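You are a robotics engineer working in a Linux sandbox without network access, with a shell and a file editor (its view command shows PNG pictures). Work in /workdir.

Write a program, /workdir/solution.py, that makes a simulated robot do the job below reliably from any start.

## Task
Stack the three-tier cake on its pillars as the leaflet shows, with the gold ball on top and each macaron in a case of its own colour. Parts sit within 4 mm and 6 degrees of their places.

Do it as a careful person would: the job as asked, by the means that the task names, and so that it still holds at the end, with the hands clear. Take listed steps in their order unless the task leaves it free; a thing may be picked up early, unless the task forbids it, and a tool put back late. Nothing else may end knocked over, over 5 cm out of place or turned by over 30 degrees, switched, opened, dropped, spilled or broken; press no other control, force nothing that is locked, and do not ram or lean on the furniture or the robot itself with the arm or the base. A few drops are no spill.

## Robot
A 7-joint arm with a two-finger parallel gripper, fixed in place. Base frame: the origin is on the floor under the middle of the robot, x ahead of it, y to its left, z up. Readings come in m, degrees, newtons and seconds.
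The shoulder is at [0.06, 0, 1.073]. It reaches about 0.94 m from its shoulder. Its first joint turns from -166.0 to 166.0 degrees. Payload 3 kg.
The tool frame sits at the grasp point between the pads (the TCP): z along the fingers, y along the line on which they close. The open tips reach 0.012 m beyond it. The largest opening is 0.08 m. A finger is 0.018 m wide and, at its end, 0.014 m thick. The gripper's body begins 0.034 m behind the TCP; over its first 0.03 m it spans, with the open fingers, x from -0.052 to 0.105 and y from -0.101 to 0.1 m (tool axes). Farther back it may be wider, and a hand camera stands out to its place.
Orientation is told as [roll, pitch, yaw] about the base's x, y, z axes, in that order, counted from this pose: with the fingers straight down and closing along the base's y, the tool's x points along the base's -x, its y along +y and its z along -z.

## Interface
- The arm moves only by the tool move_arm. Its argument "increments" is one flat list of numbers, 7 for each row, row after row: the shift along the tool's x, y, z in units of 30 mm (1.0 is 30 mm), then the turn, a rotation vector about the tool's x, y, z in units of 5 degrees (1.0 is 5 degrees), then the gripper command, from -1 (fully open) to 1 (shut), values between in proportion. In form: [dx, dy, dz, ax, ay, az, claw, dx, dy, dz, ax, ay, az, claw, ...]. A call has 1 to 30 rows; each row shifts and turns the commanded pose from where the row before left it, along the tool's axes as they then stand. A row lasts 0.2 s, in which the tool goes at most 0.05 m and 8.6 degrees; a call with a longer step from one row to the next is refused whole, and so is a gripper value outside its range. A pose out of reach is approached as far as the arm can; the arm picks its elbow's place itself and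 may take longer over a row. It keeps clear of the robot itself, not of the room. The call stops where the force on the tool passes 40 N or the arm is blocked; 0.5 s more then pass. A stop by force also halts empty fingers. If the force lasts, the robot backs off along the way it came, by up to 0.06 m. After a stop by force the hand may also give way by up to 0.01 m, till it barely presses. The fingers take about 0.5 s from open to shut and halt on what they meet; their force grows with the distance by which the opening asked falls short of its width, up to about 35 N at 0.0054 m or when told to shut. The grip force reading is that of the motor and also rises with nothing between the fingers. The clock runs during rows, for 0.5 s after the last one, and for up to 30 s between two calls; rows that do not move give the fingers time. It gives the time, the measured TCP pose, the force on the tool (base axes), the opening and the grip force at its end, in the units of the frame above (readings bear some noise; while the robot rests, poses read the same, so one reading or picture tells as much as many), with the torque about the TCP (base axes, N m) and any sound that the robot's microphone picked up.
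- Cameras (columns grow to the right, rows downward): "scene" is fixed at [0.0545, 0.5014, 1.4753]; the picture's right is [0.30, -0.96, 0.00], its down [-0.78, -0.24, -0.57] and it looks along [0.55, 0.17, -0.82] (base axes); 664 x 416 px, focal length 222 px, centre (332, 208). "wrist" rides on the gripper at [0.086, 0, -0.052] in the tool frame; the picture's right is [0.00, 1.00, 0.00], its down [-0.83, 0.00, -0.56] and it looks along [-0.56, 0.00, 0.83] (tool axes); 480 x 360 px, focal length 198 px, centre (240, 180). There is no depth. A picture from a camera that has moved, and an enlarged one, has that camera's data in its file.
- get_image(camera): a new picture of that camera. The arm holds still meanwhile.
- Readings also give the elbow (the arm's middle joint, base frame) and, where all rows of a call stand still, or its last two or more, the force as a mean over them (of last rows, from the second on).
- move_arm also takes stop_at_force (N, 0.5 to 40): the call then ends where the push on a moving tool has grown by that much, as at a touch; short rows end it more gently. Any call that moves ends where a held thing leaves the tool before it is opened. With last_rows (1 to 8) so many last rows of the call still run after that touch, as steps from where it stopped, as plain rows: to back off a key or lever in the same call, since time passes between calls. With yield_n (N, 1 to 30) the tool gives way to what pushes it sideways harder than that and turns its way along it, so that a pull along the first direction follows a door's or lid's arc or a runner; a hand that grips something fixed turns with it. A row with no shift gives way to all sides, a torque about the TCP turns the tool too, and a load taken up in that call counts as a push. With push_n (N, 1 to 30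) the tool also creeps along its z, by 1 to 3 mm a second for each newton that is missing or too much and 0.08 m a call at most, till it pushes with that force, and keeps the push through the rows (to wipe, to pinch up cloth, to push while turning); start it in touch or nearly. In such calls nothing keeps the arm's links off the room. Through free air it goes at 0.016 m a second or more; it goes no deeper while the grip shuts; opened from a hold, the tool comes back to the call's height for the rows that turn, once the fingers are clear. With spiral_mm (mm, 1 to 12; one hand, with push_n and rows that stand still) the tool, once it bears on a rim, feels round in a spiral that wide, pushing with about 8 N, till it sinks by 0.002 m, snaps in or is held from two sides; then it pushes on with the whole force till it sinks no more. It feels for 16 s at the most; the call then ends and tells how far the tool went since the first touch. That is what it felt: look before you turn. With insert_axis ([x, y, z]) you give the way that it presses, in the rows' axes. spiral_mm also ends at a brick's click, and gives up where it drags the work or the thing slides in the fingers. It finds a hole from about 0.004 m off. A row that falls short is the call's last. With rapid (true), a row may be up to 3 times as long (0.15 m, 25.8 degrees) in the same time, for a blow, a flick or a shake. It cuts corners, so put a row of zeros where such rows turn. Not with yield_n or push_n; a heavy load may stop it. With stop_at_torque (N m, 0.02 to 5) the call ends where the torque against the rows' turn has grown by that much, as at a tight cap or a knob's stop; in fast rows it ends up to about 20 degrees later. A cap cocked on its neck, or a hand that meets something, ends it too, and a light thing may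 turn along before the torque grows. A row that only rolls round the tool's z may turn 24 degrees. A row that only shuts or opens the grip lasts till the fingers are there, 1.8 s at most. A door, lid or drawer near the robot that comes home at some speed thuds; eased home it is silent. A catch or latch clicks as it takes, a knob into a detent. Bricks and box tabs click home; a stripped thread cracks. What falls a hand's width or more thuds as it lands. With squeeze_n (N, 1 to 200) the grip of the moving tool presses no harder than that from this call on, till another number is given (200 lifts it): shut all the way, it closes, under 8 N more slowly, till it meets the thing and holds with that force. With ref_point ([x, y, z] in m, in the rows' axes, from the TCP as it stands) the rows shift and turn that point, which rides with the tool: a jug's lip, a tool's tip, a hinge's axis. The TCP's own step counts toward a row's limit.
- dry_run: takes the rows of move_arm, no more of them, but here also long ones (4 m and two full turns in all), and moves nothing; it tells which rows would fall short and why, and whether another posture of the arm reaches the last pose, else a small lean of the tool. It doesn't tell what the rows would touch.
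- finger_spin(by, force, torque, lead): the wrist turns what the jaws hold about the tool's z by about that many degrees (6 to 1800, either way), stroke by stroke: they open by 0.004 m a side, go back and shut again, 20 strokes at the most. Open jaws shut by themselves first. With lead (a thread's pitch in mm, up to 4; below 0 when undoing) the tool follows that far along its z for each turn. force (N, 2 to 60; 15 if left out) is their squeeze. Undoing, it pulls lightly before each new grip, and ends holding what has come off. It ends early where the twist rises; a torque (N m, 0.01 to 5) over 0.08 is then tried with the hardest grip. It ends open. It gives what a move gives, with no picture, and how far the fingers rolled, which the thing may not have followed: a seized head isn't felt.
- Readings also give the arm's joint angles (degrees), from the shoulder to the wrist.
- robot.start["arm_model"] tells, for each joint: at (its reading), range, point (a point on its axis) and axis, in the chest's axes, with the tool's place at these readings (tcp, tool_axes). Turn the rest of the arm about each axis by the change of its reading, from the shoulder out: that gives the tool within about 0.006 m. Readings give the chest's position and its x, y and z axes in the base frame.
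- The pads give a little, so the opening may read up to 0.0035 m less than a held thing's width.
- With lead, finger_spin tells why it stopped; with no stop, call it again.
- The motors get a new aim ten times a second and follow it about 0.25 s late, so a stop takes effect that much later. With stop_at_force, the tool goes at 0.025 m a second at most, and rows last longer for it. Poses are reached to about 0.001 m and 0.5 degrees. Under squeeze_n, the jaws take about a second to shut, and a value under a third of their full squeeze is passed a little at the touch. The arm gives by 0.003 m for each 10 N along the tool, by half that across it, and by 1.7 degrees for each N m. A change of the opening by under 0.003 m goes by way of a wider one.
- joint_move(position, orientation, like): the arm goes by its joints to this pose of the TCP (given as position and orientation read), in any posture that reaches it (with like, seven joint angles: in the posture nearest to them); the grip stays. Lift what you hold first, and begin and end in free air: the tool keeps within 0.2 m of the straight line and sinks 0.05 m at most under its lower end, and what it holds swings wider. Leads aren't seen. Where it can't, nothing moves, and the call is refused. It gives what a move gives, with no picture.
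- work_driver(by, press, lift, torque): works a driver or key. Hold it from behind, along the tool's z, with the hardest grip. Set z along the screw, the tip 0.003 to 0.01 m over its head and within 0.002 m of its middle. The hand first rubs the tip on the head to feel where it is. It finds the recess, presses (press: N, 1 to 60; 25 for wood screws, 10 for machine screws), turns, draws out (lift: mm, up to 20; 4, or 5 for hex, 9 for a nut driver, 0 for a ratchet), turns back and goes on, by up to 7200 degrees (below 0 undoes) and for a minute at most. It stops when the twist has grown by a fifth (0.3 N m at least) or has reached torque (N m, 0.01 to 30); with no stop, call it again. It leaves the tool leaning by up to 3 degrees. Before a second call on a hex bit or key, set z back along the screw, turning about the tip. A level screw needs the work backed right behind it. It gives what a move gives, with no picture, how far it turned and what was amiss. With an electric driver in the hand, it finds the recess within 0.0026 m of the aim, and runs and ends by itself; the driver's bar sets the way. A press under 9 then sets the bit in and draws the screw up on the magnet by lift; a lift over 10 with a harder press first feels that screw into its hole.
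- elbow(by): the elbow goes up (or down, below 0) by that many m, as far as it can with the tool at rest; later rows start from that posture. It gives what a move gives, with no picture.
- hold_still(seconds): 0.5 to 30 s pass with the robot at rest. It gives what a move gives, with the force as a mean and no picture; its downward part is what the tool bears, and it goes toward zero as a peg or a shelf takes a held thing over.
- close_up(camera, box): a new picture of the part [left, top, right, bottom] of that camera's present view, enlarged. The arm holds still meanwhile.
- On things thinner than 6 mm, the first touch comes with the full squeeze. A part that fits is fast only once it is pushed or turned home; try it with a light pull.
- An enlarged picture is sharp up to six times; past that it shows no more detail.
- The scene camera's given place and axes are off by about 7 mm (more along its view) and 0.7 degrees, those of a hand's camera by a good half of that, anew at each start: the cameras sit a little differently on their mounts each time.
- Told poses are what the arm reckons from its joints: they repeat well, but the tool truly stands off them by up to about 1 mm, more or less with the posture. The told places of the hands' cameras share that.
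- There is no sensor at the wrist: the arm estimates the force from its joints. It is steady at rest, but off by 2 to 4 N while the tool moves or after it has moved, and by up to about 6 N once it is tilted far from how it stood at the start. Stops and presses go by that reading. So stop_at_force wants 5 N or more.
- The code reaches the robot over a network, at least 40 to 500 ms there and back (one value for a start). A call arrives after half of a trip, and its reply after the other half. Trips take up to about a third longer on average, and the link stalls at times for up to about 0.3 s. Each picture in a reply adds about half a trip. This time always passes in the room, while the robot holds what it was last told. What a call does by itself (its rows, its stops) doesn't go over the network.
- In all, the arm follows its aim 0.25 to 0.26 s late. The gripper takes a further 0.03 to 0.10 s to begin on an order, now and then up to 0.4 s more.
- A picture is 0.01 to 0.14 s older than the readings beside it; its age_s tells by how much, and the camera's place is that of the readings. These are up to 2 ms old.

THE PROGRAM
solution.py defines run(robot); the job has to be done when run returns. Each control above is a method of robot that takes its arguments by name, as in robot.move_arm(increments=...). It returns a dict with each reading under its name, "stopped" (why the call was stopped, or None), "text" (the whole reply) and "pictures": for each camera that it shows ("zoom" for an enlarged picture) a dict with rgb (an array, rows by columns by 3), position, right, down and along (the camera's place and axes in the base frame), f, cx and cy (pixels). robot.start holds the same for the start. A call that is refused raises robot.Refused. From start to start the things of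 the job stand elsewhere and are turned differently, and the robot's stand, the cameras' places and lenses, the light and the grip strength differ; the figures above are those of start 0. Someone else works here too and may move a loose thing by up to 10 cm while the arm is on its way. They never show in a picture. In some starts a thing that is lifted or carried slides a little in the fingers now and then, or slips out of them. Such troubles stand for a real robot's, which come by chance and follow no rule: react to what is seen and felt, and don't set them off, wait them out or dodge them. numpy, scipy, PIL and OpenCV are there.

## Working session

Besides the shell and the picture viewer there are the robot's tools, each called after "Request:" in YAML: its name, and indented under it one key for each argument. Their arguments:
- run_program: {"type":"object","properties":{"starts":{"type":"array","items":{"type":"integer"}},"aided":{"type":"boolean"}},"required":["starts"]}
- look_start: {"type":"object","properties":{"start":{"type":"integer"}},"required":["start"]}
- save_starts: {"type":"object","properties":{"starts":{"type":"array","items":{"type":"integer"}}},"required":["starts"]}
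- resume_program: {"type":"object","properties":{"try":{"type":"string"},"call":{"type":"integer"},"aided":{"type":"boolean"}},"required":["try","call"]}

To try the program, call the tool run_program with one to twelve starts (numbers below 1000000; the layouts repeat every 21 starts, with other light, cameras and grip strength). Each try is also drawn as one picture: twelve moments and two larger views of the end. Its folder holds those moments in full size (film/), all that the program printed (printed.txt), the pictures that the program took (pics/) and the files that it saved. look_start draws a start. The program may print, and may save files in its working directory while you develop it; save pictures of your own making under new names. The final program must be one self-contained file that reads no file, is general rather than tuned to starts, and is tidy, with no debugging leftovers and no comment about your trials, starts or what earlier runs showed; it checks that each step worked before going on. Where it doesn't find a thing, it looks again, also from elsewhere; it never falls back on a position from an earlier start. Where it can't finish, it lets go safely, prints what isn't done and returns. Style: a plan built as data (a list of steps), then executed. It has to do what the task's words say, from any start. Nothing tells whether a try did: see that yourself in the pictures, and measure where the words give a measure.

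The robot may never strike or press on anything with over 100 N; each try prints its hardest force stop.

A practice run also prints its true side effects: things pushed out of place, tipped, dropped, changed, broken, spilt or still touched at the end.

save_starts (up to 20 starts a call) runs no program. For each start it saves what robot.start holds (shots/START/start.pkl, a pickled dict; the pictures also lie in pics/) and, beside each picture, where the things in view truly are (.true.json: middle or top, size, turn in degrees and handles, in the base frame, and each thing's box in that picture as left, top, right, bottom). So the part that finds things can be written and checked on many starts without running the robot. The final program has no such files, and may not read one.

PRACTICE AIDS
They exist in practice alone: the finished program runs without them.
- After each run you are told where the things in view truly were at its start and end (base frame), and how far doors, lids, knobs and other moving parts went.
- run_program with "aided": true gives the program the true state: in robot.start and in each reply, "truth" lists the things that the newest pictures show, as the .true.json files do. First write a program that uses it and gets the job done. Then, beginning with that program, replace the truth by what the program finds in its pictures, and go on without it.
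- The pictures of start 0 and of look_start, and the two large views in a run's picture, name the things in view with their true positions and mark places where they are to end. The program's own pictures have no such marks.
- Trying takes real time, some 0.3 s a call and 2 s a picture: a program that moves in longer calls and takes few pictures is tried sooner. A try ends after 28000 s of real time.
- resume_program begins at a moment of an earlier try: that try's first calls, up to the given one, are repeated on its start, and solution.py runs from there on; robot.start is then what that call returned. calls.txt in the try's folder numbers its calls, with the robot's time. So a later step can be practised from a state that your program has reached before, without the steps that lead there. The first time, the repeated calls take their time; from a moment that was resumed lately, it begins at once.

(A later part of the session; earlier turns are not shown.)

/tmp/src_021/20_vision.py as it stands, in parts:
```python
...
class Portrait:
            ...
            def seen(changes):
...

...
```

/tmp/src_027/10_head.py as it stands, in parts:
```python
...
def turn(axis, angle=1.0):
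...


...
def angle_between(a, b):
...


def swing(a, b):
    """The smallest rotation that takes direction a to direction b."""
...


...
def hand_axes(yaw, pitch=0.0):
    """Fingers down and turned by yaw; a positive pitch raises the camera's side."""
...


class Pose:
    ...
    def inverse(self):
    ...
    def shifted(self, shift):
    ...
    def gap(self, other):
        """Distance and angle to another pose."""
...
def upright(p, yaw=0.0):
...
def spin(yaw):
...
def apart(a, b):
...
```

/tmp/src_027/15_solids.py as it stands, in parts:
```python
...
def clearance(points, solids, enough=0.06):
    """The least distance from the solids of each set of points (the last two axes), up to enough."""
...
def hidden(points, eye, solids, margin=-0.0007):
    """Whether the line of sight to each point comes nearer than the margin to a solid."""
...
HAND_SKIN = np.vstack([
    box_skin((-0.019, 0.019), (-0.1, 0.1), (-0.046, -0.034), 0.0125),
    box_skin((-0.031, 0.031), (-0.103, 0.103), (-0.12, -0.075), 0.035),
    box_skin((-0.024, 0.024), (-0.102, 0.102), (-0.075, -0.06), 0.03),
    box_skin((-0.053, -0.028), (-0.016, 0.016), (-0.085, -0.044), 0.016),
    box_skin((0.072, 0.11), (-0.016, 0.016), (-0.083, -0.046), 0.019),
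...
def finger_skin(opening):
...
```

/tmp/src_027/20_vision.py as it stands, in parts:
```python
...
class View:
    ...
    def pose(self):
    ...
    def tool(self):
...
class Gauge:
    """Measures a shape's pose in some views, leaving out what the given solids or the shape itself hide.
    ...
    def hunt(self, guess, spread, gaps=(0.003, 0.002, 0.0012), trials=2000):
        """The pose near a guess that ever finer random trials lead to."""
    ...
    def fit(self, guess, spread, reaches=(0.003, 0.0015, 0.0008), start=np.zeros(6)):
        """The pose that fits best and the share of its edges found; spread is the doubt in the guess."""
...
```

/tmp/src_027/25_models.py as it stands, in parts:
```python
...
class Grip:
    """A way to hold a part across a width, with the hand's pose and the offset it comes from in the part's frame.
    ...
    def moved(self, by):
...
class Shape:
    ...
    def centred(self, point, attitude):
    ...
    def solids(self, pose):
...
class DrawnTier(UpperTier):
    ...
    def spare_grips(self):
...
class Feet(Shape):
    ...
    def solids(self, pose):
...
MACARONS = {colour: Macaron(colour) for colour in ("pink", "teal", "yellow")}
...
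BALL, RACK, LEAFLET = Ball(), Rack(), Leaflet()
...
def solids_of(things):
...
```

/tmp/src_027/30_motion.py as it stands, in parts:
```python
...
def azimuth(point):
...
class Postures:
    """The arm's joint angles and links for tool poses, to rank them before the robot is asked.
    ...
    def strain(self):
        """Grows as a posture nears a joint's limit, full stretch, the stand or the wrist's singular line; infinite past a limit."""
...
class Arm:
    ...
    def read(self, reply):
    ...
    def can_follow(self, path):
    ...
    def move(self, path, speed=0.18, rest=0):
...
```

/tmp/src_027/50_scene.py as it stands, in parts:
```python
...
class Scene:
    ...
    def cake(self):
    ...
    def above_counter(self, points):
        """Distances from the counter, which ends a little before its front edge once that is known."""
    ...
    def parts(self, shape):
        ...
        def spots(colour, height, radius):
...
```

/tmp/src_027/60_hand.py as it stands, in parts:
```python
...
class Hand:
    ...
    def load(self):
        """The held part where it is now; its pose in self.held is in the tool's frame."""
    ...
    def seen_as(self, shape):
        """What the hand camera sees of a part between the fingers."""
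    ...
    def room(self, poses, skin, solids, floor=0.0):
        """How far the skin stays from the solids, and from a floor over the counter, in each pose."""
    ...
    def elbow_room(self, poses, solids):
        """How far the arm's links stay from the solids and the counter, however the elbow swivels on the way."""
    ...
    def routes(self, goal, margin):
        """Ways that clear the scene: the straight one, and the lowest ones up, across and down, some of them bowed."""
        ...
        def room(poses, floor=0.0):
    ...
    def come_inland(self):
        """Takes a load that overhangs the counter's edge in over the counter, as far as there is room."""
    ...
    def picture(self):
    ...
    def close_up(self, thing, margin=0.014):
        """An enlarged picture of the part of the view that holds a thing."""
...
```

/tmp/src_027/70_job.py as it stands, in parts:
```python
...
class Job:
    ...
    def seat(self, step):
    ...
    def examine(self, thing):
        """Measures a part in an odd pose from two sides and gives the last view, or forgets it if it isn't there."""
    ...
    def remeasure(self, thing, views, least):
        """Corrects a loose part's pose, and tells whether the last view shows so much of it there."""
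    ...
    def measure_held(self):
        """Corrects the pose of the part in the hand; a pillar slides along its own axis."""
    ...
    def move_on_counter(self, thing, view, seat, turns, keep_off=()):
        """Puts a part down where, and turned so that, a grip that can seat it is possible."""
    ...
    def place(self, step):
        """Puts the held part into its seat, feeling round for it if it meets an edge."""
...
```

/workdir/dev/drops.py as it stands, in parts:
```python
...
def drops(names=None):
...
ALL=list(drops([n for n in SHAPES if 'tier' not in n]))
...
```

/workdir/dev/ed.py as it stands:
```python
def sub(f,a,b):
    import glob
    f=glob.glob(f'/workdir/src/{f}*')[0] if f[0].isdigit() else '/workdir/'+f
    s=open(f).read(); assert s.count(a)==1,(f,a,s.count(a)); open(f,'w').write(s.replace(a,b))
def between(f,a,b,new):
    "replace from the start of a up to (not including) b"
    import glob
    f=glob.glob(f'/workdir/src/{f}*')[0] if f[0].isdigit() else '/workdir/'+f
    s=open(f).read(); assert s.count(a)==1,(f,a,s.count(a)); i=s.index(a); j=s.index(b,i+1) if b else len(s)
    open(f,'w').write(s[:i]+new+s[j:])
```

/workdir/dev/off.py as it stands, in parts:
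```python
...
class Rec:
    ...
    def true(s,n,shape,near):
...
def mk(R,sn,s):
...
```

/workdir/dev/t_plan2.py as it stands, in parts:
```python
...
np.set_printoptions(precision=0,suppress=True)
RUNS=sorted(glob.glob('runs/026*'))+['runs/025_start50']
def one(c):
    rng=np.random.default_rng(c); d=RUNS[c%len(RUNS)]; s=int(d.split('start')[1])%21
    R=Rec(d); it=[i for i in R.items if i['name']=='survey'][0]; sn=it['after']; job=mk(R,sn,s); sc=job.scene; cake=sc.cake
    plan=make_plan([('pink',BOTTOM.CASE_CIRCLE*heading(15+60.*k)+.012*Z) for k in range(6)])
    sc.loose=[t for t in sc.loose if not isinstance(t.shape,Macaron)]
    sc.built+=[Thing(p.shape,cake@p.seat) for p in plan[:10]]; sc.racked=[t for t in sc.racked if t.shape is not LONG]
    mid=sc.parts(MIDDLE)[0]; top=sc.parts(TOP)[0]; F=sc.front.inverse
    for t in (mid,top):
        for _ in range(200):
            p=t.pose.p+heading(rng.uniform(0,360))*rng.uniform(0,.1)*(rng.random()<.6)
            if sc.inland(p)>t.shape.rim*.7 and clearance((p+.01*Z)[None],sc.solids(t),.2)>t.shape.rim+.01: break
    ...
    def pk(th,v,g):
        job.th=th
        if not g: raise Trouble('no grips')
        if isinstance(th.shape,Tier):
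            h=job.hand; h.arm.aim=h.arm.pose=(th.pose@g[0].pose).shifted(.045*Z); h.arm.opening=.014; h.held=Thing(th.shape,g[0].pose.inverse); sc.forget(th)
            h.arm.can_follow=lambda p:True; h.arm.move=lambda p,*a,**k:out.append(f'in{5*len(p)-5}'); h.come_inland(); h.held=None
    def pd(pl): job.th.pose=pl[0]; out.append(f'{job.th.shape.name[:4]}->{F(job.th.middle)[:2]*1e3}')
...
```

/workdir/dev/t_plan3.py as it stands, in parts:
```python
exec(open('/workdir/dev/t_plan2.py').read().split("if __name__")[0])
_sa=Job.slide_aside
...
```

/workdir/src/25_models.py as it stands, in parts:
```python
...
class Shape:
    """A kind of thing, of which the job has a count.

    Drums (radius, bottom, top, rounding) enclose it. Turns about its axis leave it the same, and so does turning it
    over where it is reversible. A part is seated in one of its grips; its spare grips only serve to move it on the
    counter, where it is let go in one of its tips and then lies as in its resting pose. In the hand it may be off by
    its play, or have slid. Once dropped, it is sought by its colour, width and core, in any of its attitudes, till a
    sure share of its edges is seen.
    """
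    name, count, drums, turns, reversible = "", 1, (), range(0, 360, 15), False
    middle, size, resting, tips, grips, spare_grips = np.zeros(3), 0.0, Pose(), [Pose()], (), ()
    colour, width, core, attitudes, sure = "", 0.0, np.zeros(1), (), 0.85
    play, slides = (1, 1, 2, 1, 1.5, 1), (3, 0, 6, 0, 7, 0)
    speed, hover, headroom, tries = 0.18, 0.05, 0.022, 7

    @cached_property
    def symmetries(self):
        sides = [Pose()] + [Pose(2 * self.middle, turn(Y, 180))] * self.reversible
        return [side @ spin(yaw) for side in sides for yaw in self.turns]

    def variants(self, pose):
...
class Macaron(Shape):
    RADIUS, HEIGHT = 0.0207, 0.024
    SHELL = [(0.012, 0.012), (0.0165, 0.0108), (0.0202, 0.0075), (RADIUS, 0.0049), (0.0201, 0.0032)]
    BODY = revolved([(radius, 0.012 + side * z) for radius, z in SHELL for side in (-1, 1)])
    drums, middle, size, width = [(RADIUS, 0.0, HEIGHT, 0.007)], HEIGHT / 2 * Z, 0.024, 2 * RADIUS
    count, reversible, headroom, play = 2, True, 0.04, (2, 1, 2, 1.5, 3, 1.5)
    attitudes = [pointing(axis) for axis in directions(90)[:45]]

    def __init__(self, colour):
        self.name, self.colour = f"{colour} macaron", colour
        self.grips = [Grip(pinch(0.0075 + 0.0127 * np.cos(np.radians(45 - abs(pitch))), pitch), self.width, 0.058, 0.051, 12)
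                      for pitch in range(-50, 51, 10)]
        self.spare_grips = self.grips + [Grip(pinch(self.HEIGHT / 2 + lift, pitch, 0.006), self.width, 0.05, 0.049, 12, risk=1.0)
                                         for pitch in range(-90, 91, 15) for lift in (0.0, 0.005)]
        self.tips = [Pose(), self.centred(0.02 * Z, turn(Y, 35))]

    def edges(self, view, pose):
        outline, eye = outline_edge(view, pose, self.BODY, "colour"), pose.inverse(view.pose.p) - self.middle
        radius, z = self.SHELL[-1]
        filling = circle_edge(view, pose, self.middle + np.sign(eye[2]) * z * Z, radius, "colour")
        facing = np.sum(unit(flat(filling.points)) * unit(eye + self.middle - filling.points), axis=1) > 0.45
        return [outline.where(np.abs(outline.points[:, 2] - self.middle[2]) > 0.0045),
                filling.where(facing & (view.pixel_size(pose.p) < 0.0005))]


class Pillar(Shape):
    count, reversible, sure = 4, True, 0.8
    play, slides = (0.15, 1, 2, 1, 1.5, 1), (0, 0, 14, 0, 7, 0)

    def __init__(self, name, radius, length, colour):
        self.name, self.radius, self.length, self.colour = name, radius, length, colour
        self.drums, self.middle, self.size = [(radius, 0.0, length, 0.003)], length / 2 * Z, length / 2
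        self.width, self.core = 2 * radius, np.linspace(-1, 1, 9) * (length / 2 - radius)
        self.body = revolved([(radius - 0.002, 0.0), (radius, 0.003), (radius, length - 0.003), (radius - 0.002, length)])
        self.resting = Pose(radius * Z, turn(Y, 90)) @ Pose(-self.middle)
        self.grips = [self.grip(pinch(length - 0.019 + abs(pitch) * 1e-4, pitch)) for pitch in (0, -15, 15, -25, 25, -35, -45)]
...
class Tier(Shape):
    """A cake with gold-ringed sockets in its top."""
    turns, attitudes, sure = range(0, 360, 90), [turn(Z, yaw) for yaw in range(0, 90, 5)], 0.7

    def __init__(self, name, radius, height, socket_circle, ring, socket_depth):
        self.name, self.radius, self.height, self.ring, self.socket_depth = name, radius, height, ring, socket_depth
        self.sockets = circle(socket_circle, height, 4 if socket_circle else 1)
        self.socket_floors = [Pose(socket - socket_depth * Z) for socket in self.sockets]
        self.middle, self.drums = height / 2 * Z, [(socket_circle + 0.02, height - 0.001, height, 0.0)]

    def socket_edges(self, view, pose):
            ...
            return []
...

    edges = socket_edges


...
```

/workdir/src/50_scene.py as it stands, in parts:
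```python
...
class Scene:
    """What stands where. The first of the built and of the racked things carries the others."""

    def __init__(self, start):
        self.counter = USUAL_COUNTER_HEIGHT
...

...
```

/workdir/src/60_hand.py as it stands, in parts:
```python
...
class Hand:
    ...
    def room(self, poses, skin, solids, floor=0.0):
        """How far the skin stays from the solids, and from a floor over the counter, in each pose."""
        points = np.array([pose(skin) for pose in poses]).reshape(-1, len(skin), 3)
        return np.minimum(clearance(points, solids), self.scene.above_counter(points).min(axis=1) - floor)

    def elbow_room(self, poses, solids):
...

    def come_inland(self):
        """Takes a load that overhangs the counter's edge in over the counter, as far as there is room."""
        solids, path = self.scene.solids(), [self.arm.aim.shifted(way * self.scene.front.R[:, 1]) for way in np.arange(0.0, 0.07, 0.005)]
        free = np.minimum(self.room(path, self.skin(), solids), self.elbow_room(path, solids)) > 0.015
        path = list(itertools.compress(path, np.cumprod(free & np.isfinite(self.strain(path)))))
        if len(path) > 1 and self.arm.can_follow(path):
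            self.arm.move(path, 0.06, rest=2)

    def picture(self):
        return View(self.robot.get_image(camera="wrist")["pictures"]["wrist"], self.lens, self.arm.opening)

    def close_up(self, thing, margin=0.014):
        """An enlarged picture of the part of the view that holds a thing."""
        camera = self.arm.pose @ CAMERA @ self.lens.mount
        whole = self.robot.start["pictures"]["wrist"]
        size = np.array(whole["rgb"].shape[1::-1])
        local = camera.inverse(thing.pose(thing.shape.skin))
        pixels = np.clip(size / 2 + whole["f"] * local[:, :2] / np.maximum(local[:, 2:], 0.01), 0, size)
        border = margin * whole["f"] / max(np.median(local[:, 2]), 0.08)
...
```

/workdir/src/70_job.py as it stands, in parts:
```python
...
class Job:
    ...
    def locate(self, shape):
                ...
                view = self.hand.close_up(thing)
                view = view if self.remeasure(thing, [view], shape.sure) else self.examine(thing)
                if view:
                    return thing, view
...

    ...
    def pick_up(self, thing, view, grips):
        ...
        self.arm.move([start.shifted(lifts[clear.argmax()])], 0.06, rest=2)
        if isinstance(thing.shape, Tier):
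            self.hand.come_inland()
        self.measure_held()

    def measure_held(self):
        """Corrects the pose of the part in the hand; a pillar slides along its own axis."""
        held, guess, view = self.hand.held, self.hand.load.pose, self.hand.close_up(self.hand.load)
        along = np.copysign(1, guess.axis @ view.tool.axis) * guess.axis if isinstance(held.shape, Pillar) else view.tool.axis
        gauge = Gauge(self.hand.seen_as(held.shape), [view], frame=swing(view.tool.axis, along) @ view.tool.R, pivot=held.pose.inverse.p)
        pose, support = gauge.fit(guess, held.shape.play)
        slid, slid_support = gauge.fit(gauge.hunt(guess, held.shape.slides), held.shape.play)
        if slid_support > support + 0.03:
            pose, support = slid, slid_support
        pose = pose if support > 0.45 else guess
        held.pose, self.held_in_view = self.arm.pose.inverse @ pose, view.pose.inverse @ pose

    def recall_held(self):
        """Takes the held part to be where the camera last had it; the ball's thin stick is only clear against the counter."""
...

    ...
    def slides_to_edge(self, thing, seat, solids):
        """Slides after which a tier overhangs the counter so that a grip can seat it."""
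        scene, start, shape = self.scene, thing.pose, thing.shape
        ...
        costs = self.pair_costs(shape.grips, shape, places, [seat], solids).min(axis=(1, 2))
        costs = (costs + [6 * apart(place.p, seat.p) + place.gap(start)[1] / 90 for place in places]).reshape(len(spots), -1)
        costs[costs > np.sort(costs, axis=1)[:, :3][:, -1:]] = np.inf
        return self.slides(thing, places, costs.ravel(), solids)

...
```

```bash
cd /workdir; export OMP_NUM_THREADS=1; cat > /tmp/a.py <<'EOF'
import os
exec(open('/workdir/dev/off.py').read())
np.set_printoptions(precision=1,suppress=True)
R=Rec('runs/027_start19')
it=[i for i in R.items if i['name']=='choose_grips'][-1]; sn=it['before']; job=mk(R,sn,0); sc=job.scene; F=sc.front.inverse; h=job.hand
th=sc.parts(MACARONS['pink'])[0]; solids=sc.solids(th); print(th.middle*1e3,th.pose.lean)
rows=[]
for roll in (0,-15,15,-25,25):
 for yaw in range(-90,91,10):
  for pitch in range(-80,81,10):
    for flip in (0,180):
        axes=hand_axes(azimuth(th.middle)+yaw+flip,pitch)@turn(X,roll)
        p=Pose(th.middle+.003*Z-.006*axes[:,2],axes); P=Postures([p])
        if P.angles[0,3]<30: continue
        rows.append((roll,yaw,flip,pitch,P.angles[0,3],P.strain[0],1e3*h.room([p],finger_skin(.05),solids,-.001)[0],1e3*h.room([p],HAND_SKIN,solids)[0],1e3*h.elbow_room([p],solids)[0]))
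rows=np.array(rows); sc_=np.minimum.reduce([(rows[:,4]-39)*2,rows[:,7]-3,rows[:,8]-5])
for roll in (0,-15,15,-25,25):
    m=rows[:,0]==roll
    print(rows[m][np.argsort(-sc_[m])[:7]])
EOF
python3 /tmp/a.py; grep -h -A12 '== .* macaron' runs/027_start1[0-6]/log.txt | grep inspect | awk '{print $4}' | sort | uniq -c; grep -B6 -A2 'met something' runs/027_start15/log.txt | head -20 | cut -c1-220;  grep -v dry: runs/027_start15/log.txt | grep -A22 '== top tier onto the short pillars 0' | cut -c1-200; grep -v dry: runs/027_start12/log.txt | grep -A32 '== middle tier onto the long pillars 0' | cut -c1-200 | tail -24
```

```text
[786.  457.4 755.6] 0.17022234239043066
[[  0.   40.  180.   30.   40.2   inf   8.7   2.8   2.1]
 [  0.   40.    0.  -30.   40.2   1.2   8.7   2.8   2.1]
 [  0.   50.  180.   40.   37.3   inf   8.1  13.   -4.6]
 [  0.   30.    0.  -30.   48.4   0.6   8.7  -7.2  -2.2]
 [  0.   30.  180.   30.   48.4   inf   8.7  -7.2  -2.2]
 [  0.   30.  180.   40.   55.4   0.8   8.1  -3.8  -6.6]
 [  0.   40.  180.   40.   49.4   0.8   8.1   6.2  -8. ]]
[[-15.   70.  180.   30.   42.5   1.    0.2   1.6  -1.8]
 [-15.   60.  180.   20.   45.2   1.4   0.4  -4.6   6.2]
 [-15.   50.  180.   20.   48.5   inf   0.4  -5.1   6. ]
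 [-15.   60.  180.   30.   50.4   0.5   0.2   6.1  -5.7]
 [-15.   50.  180.   40.   57.6   0.5   0.5   2.2  -6.2]
 [-15.   60.  180.   40.   52.3   0.6   0.5   4.2  -7.7]
 [-15.   70.  180.   40.   43.2   1.1   0.5  -5.   -7.8]]
[[ 15.   60.    0.  -20.   45.2   0.7   0.4   7.3   6.2]
 [ 15.   70.    0.  -20.   38.3   inf   0.4  15.6   8.8]
 [ 15.   70.    0.  -30.   42.5   1.    0.2   2.4  -1.8]
 [ 15.   50.    0.  -20.   48.5   0.5   0.4  -5.1   6. ]
 [ 15.   10.  180.   40.   55.    1.4   0.5  -6.7  -5.6]
 [ 15.   60.    0.  -30.   50.4   0.5   0.2   2.4  -5.7]
 [ 15.   50.    0.  -30.   55.    0.3   0.2  -1.3  -8. ]]
[[-25.  -40.    0.  -10.   44.3   0.8  -4.7   1.8   3.6]
 [-25.  -60.    0.    0.   40.6   1.1  -3.5  -1.9   7.7]
 [-25.  -50.    0.  -10.   49.3   0.5  -4.7  -3.8   1.5]
 [-25.   90.  180.   30.   41.    1.3  -5.    0.4  -4.8]
 [-25.  -90.    0.   30.   41.    1.3  -5.    0.4  -4.8]
 [-25.  -60.    0.  -10.   52.    0.3  -4.7  -8.    1.7]
 [-25.  -30.    0.  -10.   33.4   inf  -4.7  -0.7   8. ]]
[[ 25.   80.    0.    0.   49.2   0.4  -3.5   8.5  14.4]
 [ 25.   70.    0.    0.   46.3   0.6  -3.5   2.9  22.8]
 [ 25.  -70.  180.   10.   52.8   0.3  -4.7   3.1   4.7]
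 [ 25.  -90.  180.   10.   49.    0.5  -4.7   2.3  19.9]
 [ 25.   90.    0.   10.   49.    0.5  -4.7   2.3  19.9]
 [ 25.   70.    0.  -10.   52.8   0.3  -4.7   8.    4.3]
 [ 25.  -80.  180.   10.   51.8   0.3  -4.7   1.9  10.8]]
      1 0.92
      1 0.93
      4 0.94
      3 0.95
      2 0.96
     10 0.97
      5 0.98
     13 0.99
      2 1.0
[847 p207] inspect 0.81 off seat [-1.8  0.3 -0.8] no truth (0.4)
[847 p207] == gold ball into the top tier 0
[852 p209] remeasure gold ball True [1.0, 1.0] no truth (0.1)
[852 p209] choose_grips 3 [618.  117.4 765.9] r 0.57 q [ 19. -55.  45. -17.] lean 36 (0.1)
[856 p210] remeasure gold ball True [0.99, 1.0] no truth (0.1)
[858 p210]    stopped: stopped in row 13: the force on the tool changed by as much as was asked; the commanded pose now lies on the r [-1.4, -0.3, 2.1]
[858 p210] reach_for TROUBLE Trouble the fingers met something on the way
[858 p210] grasp TROUBLE Trouble the fingers met something on the way
[858 p210] TROUBLE Trouble the fingers met something on the way 
[861 p210] == gold ball into the top tier 1
[865 p212] remeasure gold ball True [1.0, 1.0] no truth (0.1)
[634 p160] == top tier onto the short pillars 0
[638 p162] remeasure top tier True [0.98, 0.98] no truth (0.1)
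[644 p164] find_feet [0.84, 0.7] no truth (1.1)
[644 p164] choose_grips 0  (0.0)
[644 p164] slides_to_edge 18 from [-218.1   69.9    0. ] yaw -37 to [-203.1   27.     0. ] yaw -37 grip 109 (2.3)
[648 p165] remeasure top tier True [0.94, 0.91] no truth (0.2)
[653 p166] reach_for 0.55 (0.3)
[657 p166] slide top tier to [-203.1   27.     0. ] [144.4 462.3 771.4] r 0.47 q [  79.    6.   37. -171.] lean 15 real q [  58.9   20.9   19.   130.9   -4.6   44.2 -162.8] (0.3)
[662 p168] remeasure top tier True [0.95, 0.94] no truth (0.2)
[668 p170] find_feet [0.88, 0.79] no truth (1.3)
[668 p170] choose_grips 2 [ 65.8 384.3 763.4] r 0.38 q [122. -81.  90. -89.] lean 90 (0.0)
[680 p170] travel TROUBLE NoWay there is no clear way to the next pose
[680 p170] reach_for TROUBLE NoWay there is no clear way to the next pose
[680 p170] grasp TROUBLE NoWay there is no clear way to the next pose
[680 p170] TROUBLE NoWay there is no clear way to the next pose 
[683 p170] == top tier onto the short pillars 1
[687 p172] remeasure top tier True [0.94, 0.93] no truth (0.2)
[693 p174] find_feet [0.9, 0.78] no truth (1.1)
[693 p174] choose_grips 0  (0.0)
[693 p174] slides_to_edge 16 from [-203.5   28.8    0. ] yaw -37 to [-233.5   27.     0. ] yaw -37 grip 3 (2.3)
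[697 p175] remeasure top tier True [0.89, 0.83] no truth (0.2)
[702 p176] reach_for 0.89 (0.5)
[706 p176] slide top tier to [-233.5   27.     0. ] [139.5 386.4 775.3] r 0.39 q [ 77. -25.  17. -37.] lean 8 real q [ 65.7   6.1  11.2 154.5 -19.6  24.5 -43. ] (0.5)
[418 p107] slide top tier to [-231.1   91.1    0. ] [206.2 420.7 772. ] r 0.45 q [ 71. -20.  24. -35.] lean 10 real q [ 65.9  14.    6.4 142.1 -18.5  31.4 -36.8] (0.3)
[422 p109] remeasure top tier True [0.99, 0.99] no truth (0.1)
[426 p111] remeasure middle tier True [0.88, 0.88] no truth (0.2)
[426 p111] choose_grips 0  (0.0)
[426 p111] slides_to_edge 9 from [-358.5  301.4    0. ] yaw 73 to [-433.5   46.5    0. ] yaw 103 grip 220 (0.4)
[428 p111] swing False [  59.   36.   22.  106.  -46.   48. -154.] -> [  59.   36.   22.  106.  -46.   48. -154.] z 0.84
[431 p112] remeasure middle tier True [0.86, 0.86] no truth (0.4)
[436 p113] reach_for 0.9 (0.5)
[438 p113] grasp [219.2 615.7 771.7] r 0.64 q [  78.  -34.   36. -158.] lean 19 real q [71.1, 42.0, 7.5, 104.5, -41.1, 38.7, -154.1] open 7.3 (0.6)
[440 p114] measure_held [0.92, 0.6] open 5.4 g15.3 in hand [-0.5 78.5 25.1] axis [-0.3 17.8] no truth (0.2)
[442 p115] measure_held [0.9, 0.88] open 5.3 g15.3 in hand [-0.7 78.9 24.7] axis [-0.4 17.2] no truth (0.2)
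[447 p115] slide middle tier to [-433.5   46.5    0. ] [ -7.6 446.2 771.1] r 0.45 q [  98.  -62.   22. -137.] lean 20 real q [  84.9    8.5   15.5  146.   -48.5   29.3 -151.6] (1.0)
[451 p117] remeasure middle tier True [0.91, 0.91] no truth (0.2)
[451 p117] choose_grips 2 [  2.4 445.4 763.4] r 0.45 q [125. -84.  91. -96.] lean 90 (0.0)
[464 p117] travel TROUBLE NoWay there is no clear way to the next pose
[464 p117] reach_for TROUBLE NoWay there is no clear way to the next pose
[464 p117] grasp TROUBLE NoWay there is no clear way to the next pose
[464 p117] TROUBLE NoWay there is no clear way to the next pose 
[467 p117] == middle tier onto the long pillars 1
[471 p119] remeasure middle tier True [0.91, 0.91] no truth (0.2)
[471 p119] choose_grips 0  (0.0)
[471 p119] slides_to_edge 3 from [-434.4   47.2    0. ] yaw 14 to [-404.4   46.5    0. ] yaw 14 grip -87 (0.3)
[475 p120] remeasure middle tier True [0.9, 0.88] no truth (0.4)
[480 p121] reach_for 0.9 (0.5)
```

```bash
cd /workdir; grep -H 'examine .* macaron True' runs/02[3-7]*/log.txt | cut -c6-150; echo; grep -h 'remeasure .* macaron' runs/02[5-7]*/log.txt | sed 's/.*macaron \(True\|False\) \[[0-9.]*, \([0-9.]*\)\].*/\1 \2/' | sort | uniq -c | tr '\n' ';'; echo; grep -h 'remeasure gold' runs/02[5-7]*/log.txt | sed 's/.*ball \(True\|False\) \[[0-9.]*, \([0-9.]*\)\].*/\1 \2/' | sort | uniq -c | tr '\n' ';'; echo; grep -H -E 'examine gold|^.{0,14}stick' runs/027*/log.txt | cut -c6-150; grep -h -A14 '== gold ball into the top tier 0' runs/027_start1[012456]/log.txt | grep -E 'measure_held|lower|inspect|put_down' | cut -c1-150; cat dev/t_stray.py | head -50
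```

```text
025_start47/log.txt:[283 p83] examine yellow macaron True 0.95 at [-332.   205.4   18.7] err [-119.8  271.7   -4.4] tilt 14.2/0 (2.0)
027_start13/log.txt:[261 p69] examine teal macaron True 1.0 at [235.1 121.6  17.3] no truth (2.2)
027_start17/log.txt:[177 p49] examine pink macaron True 0.86 at [-89.3 295.5  22.6] no truth (2.5)
027_start17/log.txt:[187 p53] examine pink macaron True 0.87 at [-93.2 299.1  22.5] no truth (2.5)

      5 False 0.0;      1 False 0.05;      1 False 0.07;      1 False 0.08;      1 False 0.1;      1 False 0.15;      2 False 0.17;      1 False 0.24;      1 False 0.28;      2 False 0.53;      1 False 0.68;      1 False 0.85;      1 True 0.64;      1 True 0.74;      1 True 0.78;      1 True 0.88;      1 True 0.98;      2 True 0.99;    359 True 1.0;
      3 False 0.47;      4 False 0.48;      1 False 0.56;      1 False 0.78;      1 False 0.85;      1 True 0.85;      1 True 0.9;      2 True 0.93;      3 True 0.97;      7 True 0.98;      8 True 0.99;     52 True 1.0;
027_start10/log.txt:[828 p208] stick False 1 [19, 18]
027_start11/log.txt:[735 p180] stick False 1 [20, 20]
027_start12/log.txt:[879 p212] stick False 0 [20, 20]
027_start14/log.txt:[806 p197] stick False 0 [20, 20]
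027_start15/log.txt:[903 p220] stick False 0 [19, 19]
027_start16/log.txt:[722 p179] stick False 1 [20, 20]
027_start18/log.txt:[710 p177] examine gold ball True 0.92 at [-256.5  110.6   16. ] no truth (4.5)
[780 p199] measure_held [1.0, 0.94] open 30.4 g18.2 in hand [ 0.5 -0.1  4.1] axis [51.6 38.2] no truth (0.1)
[783 p200] measure_held [1.0, 0.94] open 30.4 g17.9 in hand [-0.9 -0.7  3.9] axis [51.5 38.4] no truth (0.1)
[786 p200] lower True off [0.7 0.3 0.5] hand [777.3  38.3 760.4] r 0.72 q [   4.  -21.   34. -109.] lean 13 (0.0)
[791 p200] put_down gold ball [525.8 185.6  16.3] (0.3)
[714 p176] measure_held [0.99, 0.99] open 30.6 g19.5 in hand [ 1.5 -0.2  4.6] axis [-34.5  -0.1] no truth (0.2)
[724 p178] lower True off [ 0.4 -0.1  0.4] hand [ 396.6  369.2 1024.7] r 0.50 q [  42.   12.   93. -161.] lean 35 (0.0)
[735 p180] inspect 1.0 off seat [-0.8 -0.2  1.2] no truth (4.5)
[857 p208] measure_held [1.0, 1.0] open 30.6 g17.8 in hand [0.2 0.8 5.5] axis [-34.5  -0.6] no truth (0.1)
[867 p210] lower True off [1.2 0.4 0.3] hand [ 469.8  299.5 1021.9] r 0.51 q [  34.    4.   96. -175.] lean 34 (0.0)
[879 p212] inspect 1.0 off seat [-0.1  0.5  1.3] no truth (4.3)
[757 p187] measure_held [0.77, 0.78] open 30.5 g16.9 in hand [1.1 0.1 5.4] axis [-46.3  39.7] no truth (0.2)
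[761 p188] measure_held [0.95, 0.96] open 30.5 g16.6 in hand [ 0.2 -0.8  5.4] axis [-43.6  41.1] no truth (0.2)
[763 p188] lower False off [-0.3  2.4 16.3] hand [220.5 524.7 777.5] r 0.55 q [ 73.  -8.  26. -26.] lean 4 (0.0)
[768 p188] put_down gold ball [-273.6  185.1   32.2] (0.7)
[876 p214] measure_held [0.99, 0.99] open 30.3 g19.2 in hand [ 0.  -1.2  6.6] axis [-36.   -1.2] no truth (0.2)
[700 p175] measure_held [0.98, 0.98] open 30.7 g18.7 in hand [0.5 0.6 5. ] axis [-39.2   0. ] no truth (0.1)
[710 p177] lower True off [-0.1  0.   0.4] hand [ 431.9  334.9 1023. ] r 0.50 q [  43.   -1.  102. -182.] lean 39 (0.0)
[722 p179] inspect 1.0 off seat [-0.6 -0.4  1.2] no truth (3.5)
exec(open('/workdir/dev/drops.py').read())
import multiprocessing as mp
def one(k):
    tag,R,it=ALL[k]; sn=it['before']; sc=scene_for(k); shape=SHAPES[it['shape']]; t=time.time()
    V=[R.view(n,sn,.08) for n in it['wide']]; tp=TP[tag]; c=tp(shape.middle)
    C=sc.strays(shape,V,flat(it['at'])+sc.counter*Z)
    rank=[j for j,th in enumerate(C) if np.linalg.norm(th.middle-c)<.02]; txt=f'{len(C)} rank {rank}'
    ok=False
    if rank and it['zoom']:
        Vz=[R.view(n,sn,.08) for n in it['zoom']]; p,s=measure_stray(shape,Vz,C[rank[0]].pose,sc.solids(),3)
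        e,a=np.linalg.norm(p(shape.middle)-c)*1e3,min(angle_between(p.axis,v.axis) for v in shape.variants(tp)); txt+=f' close {s:.2f} {e:.1f}mm {a:.0f}d'; th=Thing(shape,p); ad=sc.admit(th,p,Vz); txt+=f' admit {ad} rests {sc.rests(th)} tint {Gauge(shape,Vz,sc.solids()).tint(p):.2f}'; ok=e<3 and a<8 and s>shape.sure and ad
    return f"{k:2d} {tag:5s} {shape.name[:6]:6s} z{(c[2]-sc.counter)*1e3:3.0f} t{tp.lean:3.0f} {'OK ' if ok else 'BAD'} {txt} {time.time()-t:.0f}s"
if __name__=='__main__':
    ks=[int(a) for a in sys.argv[1:]] or range(len(ALL))
    with mp.Pool(2) as P: res=P.map(one,ks,1)
    print('\n'.join(res))
```

```bash
cd /workdir; export OMP_NUM_THREADS=1; python3 - <<'EOF'
exec(open('/workdir/dev/ed.py').read())
# loads are taken inland at the least height
between('60','    def come_inland(self):','    def picture(self):','''    def come_inland(self):
        """Takes a load well in from the counter's edges, as low as there is room for, so that it isn't carried high beside a drop."""
        scene, solids, skin, path = self.scene, self.scene.solids(), self.skin(), [self.arm.aim]
        while True:
            middle = path[-1](self.held.middle)
            ways = [edge.R[:, 1] for edge in (scene.front, scene.side) if edge.inverse(middle)[1] < scene.SAFE_INLAND]
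            steps = [path[-1].shifted(0.005 * way) for way in ways + [Z] * (bool(ways) and middle[2] < scene.counter + 0.14)]
            steps = [step for step in steps if np.isfinite(self.strain([step])[0])
                     and min(self.room([step], skin, solids)[0], self.elbow_room([step], solids)[0]) > 0.01]
            if not steps:
                break
            path.append(steps[0])
        while len(path) > 2 and not self.arm.can_follow(path):
            path = path[:2 * len(path) // 3]
        if len(path) > 2:
            self.arm.move(path, 0.08, rest=2)

''')
sub('50','''carries the others."""
''','''carries the others."""
    SAFE_INLAND = 0.16
''')
sub('70','''        if isinstance(thing.shape, Tier):
            self.hand.come_inland()
''','''        self.hand.come_inland()
''')
# a roomy place for lifting a tier
sub('70','''        costs = (costs + [6 * apart(place.p, seat.p) + place.gap(start)[1] / 90 for place in places]).reshape(len(spots), -1)
''','''        costs = (costs + [3 * apart(place.p, seat.p) + place.gap(start)[1] / 90 for place in places]).reshape(len(spots), -1)
        room = clearance(spots[:, None] + 0.1 * scene.front.R[:, 1] + 0.01 * Z, solids, 0.15) - shape.rim
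        costs += 40 * (np.maximum(0.06 - room, 0) + np.maximum(0.13 - scene.side.inverse(spots)[:, 1], 0))[:, None]
''')
sub('70','"""Slides after which a tier overhangs the counter so that a grip can seat it."""','"""Slides after which a tier overhangs the counter so that a grip can seat it, best with free counter behind and beside it."""')
# the ball's slant
between('70','    def measure_held(self):','    def recall_held','''    def measure_held(self):
        """Corrects the pose of the part in the hand; a pillar slides along its own axis, and a stick held crosswise is half hidden."""
        held, guess, view = self.hand.held, self.hand.load.pose, self.hand.close_up(self.hand.load)
        along = np.copysign(1, guess.axis @ view.tool.axis) * guess.axis if isinstance(held.shape, Pillar) else view.tool.axis
        gauge = Gauge(self.hand.seen_as(held.shape), [view], frame=swing(view.tool.axis, along) @ view.tool.R, pivot=held.pose.inverse.p)
        pose, support = gauge.fit(guess, held.shape.play)
        if held.shape is not BALL or angle_between(held.pose.axis, -Z) < 50:
            slid, slid_support = gauge.fit(gauge.hunt(guess, held.shape.slides), held.shape.play)
            pose, support = (slid, slid_support) if slid_support > support + 0.03 else (pose, support)
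        pose = pose if support > 0.45 else guess
        held.pose, self.held_in_view = self.arm.pose.inverse @ pose, view.pose.inverse @ pose

''')
sub('70','''                view = view if self.remeasure(thing, [view], shape.sure) else self.examine(thing)
''','''                view = view if self.remeasure(thing, [view], shape.plain + 0.02 * self.failures) else self.examine(thing)
''')
sub('25','''    sure share of its edges is seen.
''','''    sure share of its edges is seen; where a plain share shows at the first glance, one view is enough.
''')
sub('25','''    colour, width, core, attitudes, sure = "", 0.0, np.zeros(1), (), 0.85
''','''    colour, width, core, attitudes, sure, plain = "", 0.0, np.zeros(1), (), 0.85, 0.92
''')
sub('25','    count, reversible, sure = 4, True, 0.8\n','    count, reversible, sure, plain = 4, True, 0.8, 0.8\n')
sub('25','''    turns, attitudes, sure = range(0, 360, 90), [turn(Z, yaw) for yaw in range(0, 90, 5)], 0.7
''','''    turns, attitudes, sure, plain = range(0, 360, 90), [turn(Z, yaw) for yaw in range(0, 90, 5)], 0.7, 0.7
''')
sub('25','''    count, reversible, headroom, play = 2, True, 0.04, (2, 1, 2, 1.5, 3, 1.5)
''','''    count, reversible, sure, headroom, play = 2, True, 0.89, 0.04, (2, 1, 2, 1.5, 3, 1.5)
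''')
sub('25','''        self.tips = [Pose(), self.centred(0.02 * Z, turn(Y, 35))]
''','''        self.spare_grips += [self.rolled_grip(pitch, roll) for pitch in range(-40, 41, 10) for roll in (-24, -15, 15, 24)]
        self.tips = [Pose(), self.centred(0.02 * Z, turn(Y, 35))]

    def rolled_grip(self, pitch, roll):
        """The hand leaning over one finger, which just clears the counter."""
        axes = hand_axes(0.0, pitch) @ turn(X, roll)
        pose = Pose(self.middle - 0.004 * axes[:, 2], axes)
        return Grip(pose.shifted((0.001 - pose(finger_skin(0.05))[:, 2].min()) * Z), self.width + 0.001, 0.05, 0.049, 12, risk=2 + abs(roll) / 20)
''')
EOF
cat > /tmp/a.py <<'EOF'
import os
exec(open('/workdir/dev/off.py').read())
np.set_printoptions(precision=1,suppress=True)
R=Rec('runs/027_start19')
it=[i for i in R.items if i['name']=='choose_grips'][-1]; sn=it['before']; job=mk(R,sn,0); sc=job.scene; F=sc.front.inverse; h=job.hand
th=sc.parts(MACARONS['pink'])[0]; M=th.shape
for g in M.spare_grips[37:][12:24]:
    tips=g.pose([[0,s*.0212,.012] for s in (-1,1)]); print('tips z',tips[:,2]*1e3,'middle in hand',g.pose.inverse(M.middle)*1e3)
def pk(th,v,g):
    print(len(g))
    for x in g:
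        p=th.pose@x.pose; print(x.risk,Postures([p]).angles[0],h.room([p],HAND_SKIN,sc.solids(th))*1e3,h.elbow_room([p],sc.solids(th))*1e3,p.R[2], len(list(h.routes(p.shifted(.05*Z),.008))))
job.pick_up=pk; job.put_down=lambda p:None
t=time.time(); job.move_on_counter(th,None,sc.cake@Pose(sc.cases[5][1]),range(0,360,30)); print(time.time()-t)
EOF
python3 /tmp/a.py; cat > /tmp/b.py <<'EOF'
exec(open('/workdir/dev/drops.py').read())
print(*[k for k,(tag,R,it) in enumerate(ALL) if 'macaron' in it['shape']])
EOF
K=$(python3 /tmp/b.py | tail -1); echo $K; (nohup python3 dev/t_stray.py $K > /tmp/stray.out 2>&1 &)
```

```text
tips z [ 9.7 26.7] middle in hand [ 2.3 -5.4 16. ]
tips z [ 7.1 17.9] middle in hand [ 1.4 -2.1 11.7]
tips z [17.9  7.1] middle in hand [ 1.4  2.1 11.7]
tips z [26.7  9.7] middle in hand [ 2.3  5.4 16. ]
tips z [ 8.2 25.5] middle in hand [ 0.  -5.  15.1]
tips z [ 5.6 16.6] middle in hand [ 0.  -1.8 10.6]
tips z [16.6  5.6] middle in hand [ 0.   1.8 10.6]
tips z [25.5  8.2] middle in hand [ 0.   5.  15.1]
tips z [ 9.7 26.7] middle in hand [-2.3 -5.4 16. ]
tips z [ 7.1 17.9] middle in hand [-1.4 -2.1 11.7]
tips z [17.9  7.1] middle in hand [-1.4  2.1 11.7]
tips z [26.7  9.7] middle in hand [-2.3  5.4 16. ]
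6
3.2 [ 32.   73.9   0.   51.8   6.   28.7 -78.2] [18.3] [12.1] [-0.2 -0.4 -0.9] 4
2.75 [ 31.2  77.1   0.   45.   16.2  36.  -70.2] [9.] [10.1] [-0.3 -0.2 -0.9] 4
3.2 [ 32.8  75.9   0.   47.  -11.1  34.3 -66.9] [6.2] [26.6] [ 0.  -0.4 -0.9] 4
3.2 [ 33.1  75.3   0.   48.3 -17.4  33.4 -79.1] [3.9] [29.4] [ 0.2 -0.4 -0.9] 4
3.2 [  31.6   76.     0.    46.8   11.2   34.6 -114.1] [7.9] [14.7] [ 0.  -0.4 -0.9] 4
3.2 [  32.4   73.9    0.    51.9   -5.8   28.6 -103. ] [3.4] [17.3] [ 0.2 -0.4 -0.9] 4
11.816393613815308
0 1 2 11 12 22 32 42 43 49
```

```bash
cd /workdir; export OMP_NUM_THREADS=1; cat > /tmp/a.py <<'EOF'
import os
exec(open('/workdir/dev/off.py').read())
np.set_printoptions(precision=1,suppress=True)
R=Rec('runs/027_start19')
it=[i for i in R.items if i['name']=='choose_grips'][-1]; sn=it['before']; job=mk(R,sn,0); sc=job.scene; F=sc.front.inverse; h=job.hand
th=sc.parts(MACARONS['pink'])[0]; solids=sc.solids(th); M=th.shape
for roll in (0,6,12):
    G=[(yaw,pitch,s*roll,upright(th.pose.p,azimuth(th.middle)+yaw)@M.rolled_grip(pitch,s*roll).pose) for yaw in range(0,360,5) for pitch in range(-60,61,5) for s in (-1,1)]
    P=Postures([g[3] for g in G]); G=[g for g,s in zip(G,P.strain) if np.isfinite(s)]; ps=[g[3] for g in G]
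    a=h.room(ps,HAND_SKIN,solids)*1e3; b=h.elbow_room(ps,solids)*1e3
    for k in np.argsort(-np.minimum(a-3,b-5))[:6]:
        p=ps[k]; print(G[k][:3],'q4 %.0f hand %.1f elbow %.1f'%(Postures([p]).angles[0,3],a[k],b[k]),'hand/leaflet %.1f'%(1e3*clearance(p(HAND_SKIN),sc.fixtures)),'links/leaflet',[round(1e3*float(clearance(Postures([p],s).links[0],sc.fixtures,.12))-60) for s in (-30,0,30)],'links/rack',[round(1e3*float(clearance(Postures([p],s).links[0],solids_of(sc.racked),.12))-60) for s in (-30,0,30)],'cake',[round(1e3*float(clearance(Postures([p],s).links[0],solids_of(sc.built),.12))-60) for s in (-30,0,30)])
EOF
python3 /tmp/a.py; grep -o '"name": "cake leaflet"[^}]*' shots/0/pics/000_scene.true.json | head -2;  python3 -c "
import json
for t in json.load(open('/workdir/shots/0/pics/000_scene.true.json'))['things']:
    if t['name'] in('cake leaflet','top tier','middle tier'): print(t)"
```

```text
(35, -30, 0) q4 43 hand -5.0 elbow -4.4 hand/leaflet -5.0 links/leaflet [60, 60, 60] links/rack [15, 7, -4] cake [60, 60, 60]
(35, -30, 0) q4 43 hand -5.0 elbow -4.4 hand/leaflet -5.0 links/leaflet [60, 60, 60] links/rack [15, 7, -4] cake [60, 60, 60]
(210, 45, 0) q4 56 hand -4.1 elbow -6.4 hand/leaflet -4.1 links/leaflet [60, 60, 60] links/rack [-6, -6, -6] cake [60, 60, 60]
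(210, 45, 0) q4 56 hand -4.1 elbow -6.4 hand/leaflet -4.1 links/leaflet [60, 60, 60] links/rack [-6, -6, -6] cake [60, 60, 60]
(30, -30, 0) q4 47 hand -9.9 elbow -6.1 hand/leaflet -9.9 links/leaflet [60, 60, 60] links/rack [18, 8, -6] cake [60, 60, 60]
(30, -30, 0) q4 47 hand -9.9 elbow -6.1 hand/leaflet -9.9 links/leaflet [60, 60, 60] links/rack [18, 8, -6] cake [60, 60, 60]
(45, -25, 6) q4 40 hand -1.2 elbow 5.5 hand/leaflet -1.2 links/leaflet [60, 60, 60] links/rack [22, 15, 6] cake [60, 60, 60]
(50, -30, 6) q4 42 hand 5.0 elbow -0.7 hand/leaflet 7.3 links/leaflet [60, 60, 60] links/rack [17, 10, -1] cake [60, 60, 60]
(230, 30, -6) q4 42 hand 7.3 elbow -0.7 hand/leaflet 7.3 links/leaflet [60, 60, 60] links/rack [17, 10, -1] cake [60, 60, 60]
(45, -30, 6) q4 46 hand 1.3 elbow -2.9 hand/leaflet 1.3 links/leaflet [60, 60, 60] links/rack [19, 10, -3] cake [60, 60, 60]
(225, 30, -6) q4 46 hand 1.3 elbow -2.9 hand/leaflet 1.3 links/leaflet [60, 60, 60] links/rack [19, 10, -3] cake [60, 60, 60]
(215, 35, 6) q4 39 hand 5.4 elbow -3.5 hand/leaflet 5.4 links/leaflet [60, 60, 60] links/rack [10, 5, -4] cake [60, 60, 60]
(55, -20, 12) q4 41 hand 4.6 elbow 12.5 hand/leaflet 4.6 links/leaflet [60, 60, 60] links/rack [30, 21, 13] cake [60, 60, 60]
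(60, -25, 12) q4 43 hand 12.8 elbow 5.6 hand/leaflet 12.8 links/leaflet [60, 60, 60] links/rack [24, 16, 6] cake [60, 60, 60]
(240, 25, -12) q4 43 hand 2.5 elbow 5.6 hand/leaflet 2.5 links/leaflet [60, 60, 60] links/rack [24, 16, 6] cake [60, 60, 60]
(235, 25, -12) q4 46 hand 6.2 elbow 3.8 hand/leaflet 6.2 links/leaflet [60, 60, 60] links/rack [26, 16, 4] cake [60, 60, 60]
(55, -25, 12) q4 46 hand 6.6 elbow 3.8 hand/leaflet 6.6 links/leaflet [60, 60, 60] links/rack [26, 16, 4] cake [60, 60, 60]
(50, -25, 12) q4 49 hand 0.5 elbow 2.5 hand/leaflet 0.5 links/leaflet [60, 60, 60] links/rack [28, 17, 3] cake [60, 60, 60]
{'name': 'middle tier', 'centre': [0.128, 0.736, 0.774], 'size': [0.164, 0.164, 0.068], 'yaw': -84.0, 'tilt': 0, 'foot_top_z': [0.74, 0.808], 'box': [237, 276, 293, 335]}
{'name': 'top tier', 'centre': [0.028, 0.561, 0.77], 'size': [0.116, 0.116, 0.06], 'yaw': -46.0, 'tilt': 0, 'foot_top_z': [0.74, 0.8], 'box': [286, 337, 330, 392]}
```

```bash
cd /workdir; export OMP_NUM_THREADS=1; python3 - <<'EOF'
exec(open('/workdir/dev/ed.py').read())
sub('25','''        self.spare_grips += [self.rolled_grip(pitch, roll) for pitch in range(-40, 41, 10) for roll in (-24, -15, 15, 24)]
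''','''        self.spare_grips += [self.rolled_grip(pitch, roll).moved(spin(yaw))
                             for pitch in range(-35, 36, 5) for roll in (-12, 12) for yaw in (0, 5, 10)]
''')
sub('25','self.width + 0.001, 0.05, 0.049, 12, risk=2 + abs(roll) / 20)','self.width, 0.05, 0.049, 12, risk=3.0)')
sub('25','''        pose = Pose(self.middle - 0.004 * axes[:, 2], axes)
''','''        pose = Pose(self.middle - 0.009 * axes[:, 2], axes)
''')
sub('60','''        points = np.array([pose(skin) for pose in poses]).reshape(-1, len(skin), 3)
        return np.minimum(clearance(points, solids), self.scene.above_counter(points).min(axis=1) - floor)
''','''        batches = (np.array([pose(skin) for pose in poses[first:first + 500]]) for first in range(0, len(poses), 500))
        return np.concatenate([np.minimum(clearance(points, solids), self.scene.above_counter(points).min(axis=1) - floor)
                               for points in batches])
''')
EOF
cat > /tmp/a.py <<'EOF'
import os,resource
exec(open('/workdir/dev/off.py').read())
np.set_printoptions(precision=1,suppress=True)
R=Rec('runs/027_start19')
it=[i for i in R.items if i['name']=='choose_grips'][-1]; sn=it['before']; job=mk(R,sn,0); sc=job.scene; F=sc.front.inverse; h=job.hand
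th=sc.parts(MACARONS['pink'])[0]; M=th.shape
def pk(th,v,g):
    print(len(g))
    for x in g:
        p=th.pose@x.pose; print(x.risk,Postures([p]).angles[0],h.room([p],HAND_SKIN,sc.solids(th))*1e3,h.elbow_room([p],sc.solids(th))*1e3,'in hand',x.pose.inverse(M.middle)*1e3, len(list(h.routes(p.shifted(.05*Z),.008))))
job.pick_up=pk; job.put_down=lambda p:None
t=time.process_time(); job.move_on_counter(th,None,sc.cake@Pose(sc.cases[5][1]),range(0,360,30)); print(time.process_time()-t,resource.getrusage(0).ru_maxrss/1e3)
EOF
python3 /tmp/a.py; cat /tmp/stray.out
python3 - <<'EOF'
exec(open('/workdir/dev/ed.py').read())
sub('dev/t_plan2.py',"h.arm.move=lambda p,*a,**k:out.append(f'in{5*len(p)-5}')","h.arm.move=lambda p,*a,**k:out.append('in '+str([(F(q(h.held.middle))*1e3).round().astype(int).tolist() for j,q in enumerate(p) if j==len(p)-1 or (j and np.linalg.norm(2*q.p-p[j-1].p-p[j+1].p)>1e-6 and p[j+1].p[2]>q.p[2] and q.p[2]==p[0].p[2])]))")
sub('dev/t_plan2.py',"RUNS=sorted(glob.glob('runs/026*'))+['runs/025_start50']","RUNS=sorted(glob.glob('runs/02[67]*'))+['runs/025_start50']")
sub('dev/t_plan2.py',"job=mk(R,sn,s)","job=mk(R,sn,s%10)")
EOF
python3 dev/t_plan2.py 10 11 12 13 14 15 16 17 18 19 0 4
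```

```text
4
3.0 [ 30.6  79.9   0.   39.1  17.   42.  -70.7] [12.8] [13.8] in hand [ 0.8  0.5 11.3] 4
3.0 [ 30.3  77.6   0.   44.2  25.6  38.2 -77.3] [15.3] [6.1] in hand [ 1.2  0.5 11.5] 4
3.0 [ 29.7  80.    0.   39.3  26.6  42.5 -82.2] [15.9] [8.5] in hand [ 1.2  0.5 11.5] 4
3.0 [ 31.   78.2   0.   42.5  15.   39.  -64.6] [6.8] [12.7] in hand [ 0.8  0.5 11.3] 4
12.345743513999999 233.592
 0 21.0  yellow z 19 t  1 OK  2 rank [0] close 1.00 1.0mm 1d admit True rests True tint 1.00 21s
 1 21.1  pink m z 13 t  0 OK  2 rank [0] close 1.00 0.5mm 1d admit True rests True tint 1.00 11s
 2 21.2  teal m z 17 t  1 OK  3 rank [0] close 1.00 0.3mm 0d admit True rests True tint 1.00 17s
11 22.0  yellow z 13 t  0 OK  3 rank [0] close 1.00 0.5mm 1d admit True rests True tint 1.00 19s
12 22.2  teal m z 24 t  1 OK  3 rank [0] close 1.00 0.0mm 1d admit True rests True tint 1.00 16s
22 26.0  yellow z 12 t  1 OK  1 rank [0] close 1.00 0.4mm 0d admit True rests True tint 1.00 14s
32 27.0  yellow z 21 t 90 OK  3 rank [2] close 1.00 0.3mm 0d admit True rests True tint 0.75 15s
42 29.0  yellow z 24 t  1 OK  2 rank [0] close 0.99 0.6mm 1d admit True rests True tint 1.00 18s
43 29.1  pink m z 12 t  1 OK  3 rank [1] close 1.00 0.2mm 0d admit True rests True tint 1.00 9s
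49 30.0  yellow z 24 t179 OK  4 rank [2] close 0.98 1.2mm 6d admit True rests True tint 1.00 16s
multiprocessing.pool.RemoteTraceback: 
"""
Traceback (most recent call last):
  File "/workdir/dev/t_plan2.py", line 33, in one
    try: job.fetch(plan[k]); break
         ~~~~~~~~~^^^^^^^^^
  File "/workdir/src/70_job.py", line 463, in fetch
    return self.pick_up(thing, view, grips)
           ~~~~~~~~~~~~^^^^^^^^^^^^^^^^^^^^
  File "/workdir/dev/t_plan2.py", line 25, in pk
    h.arm.can_follow=lambda p:True; h.arm.move=lambda p,*a,**k:out.append('in '+str([(F(q(h.held.middle))*1e3).round().astype(int).tolist() for j,q in enumerate(p) if j==len(p)-1 or (j and np.linalg.norm(2*q.p-p[j-1].p-p[j+1].p)>1e-6 and p[j+1].p[2]>q.p[2] and q.p[2]==p[0].p[2])])); h.come_inland(); h.held=None
                                                                                                                                                                                                                                                                                            ~~~~~~~~~~~~~^^
  File "/workdir/src/60_hand.py", line 135, in come_inland
    steps = [path[-1].shifted(0.005 * way) for way in ways + [Z] * (bool(ways) and middle[2] < scene.counter + 0.14)]
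                                                             ~~~~^~~~~~~~~~~~~~~~~~~~~~~~~~~~~~~~~~~~~~~~~~~~~~~~~~~
TypeError: can't multiply sequence by non-int of type 'numpy.bool'
"""

The above exception was the direct cause of the following exception:

Traceback (most recent call last):
  File "/workdir/dev/t_plan2.py", line 42, in <module>
    for r in p.imap_unordered(one,[int(a) for a in sys.argv[1:]] or range(66)): print(r,flush=True)
             ~~~~~~~~~~~~~~~~^^^^^^^^^^^^^^^^^^^^^^^^^^^^^^^^^^^^^^^^^^^^^^^^^
TypeError: can't multiply sequence by non-int of type 'numpy.bool'
```

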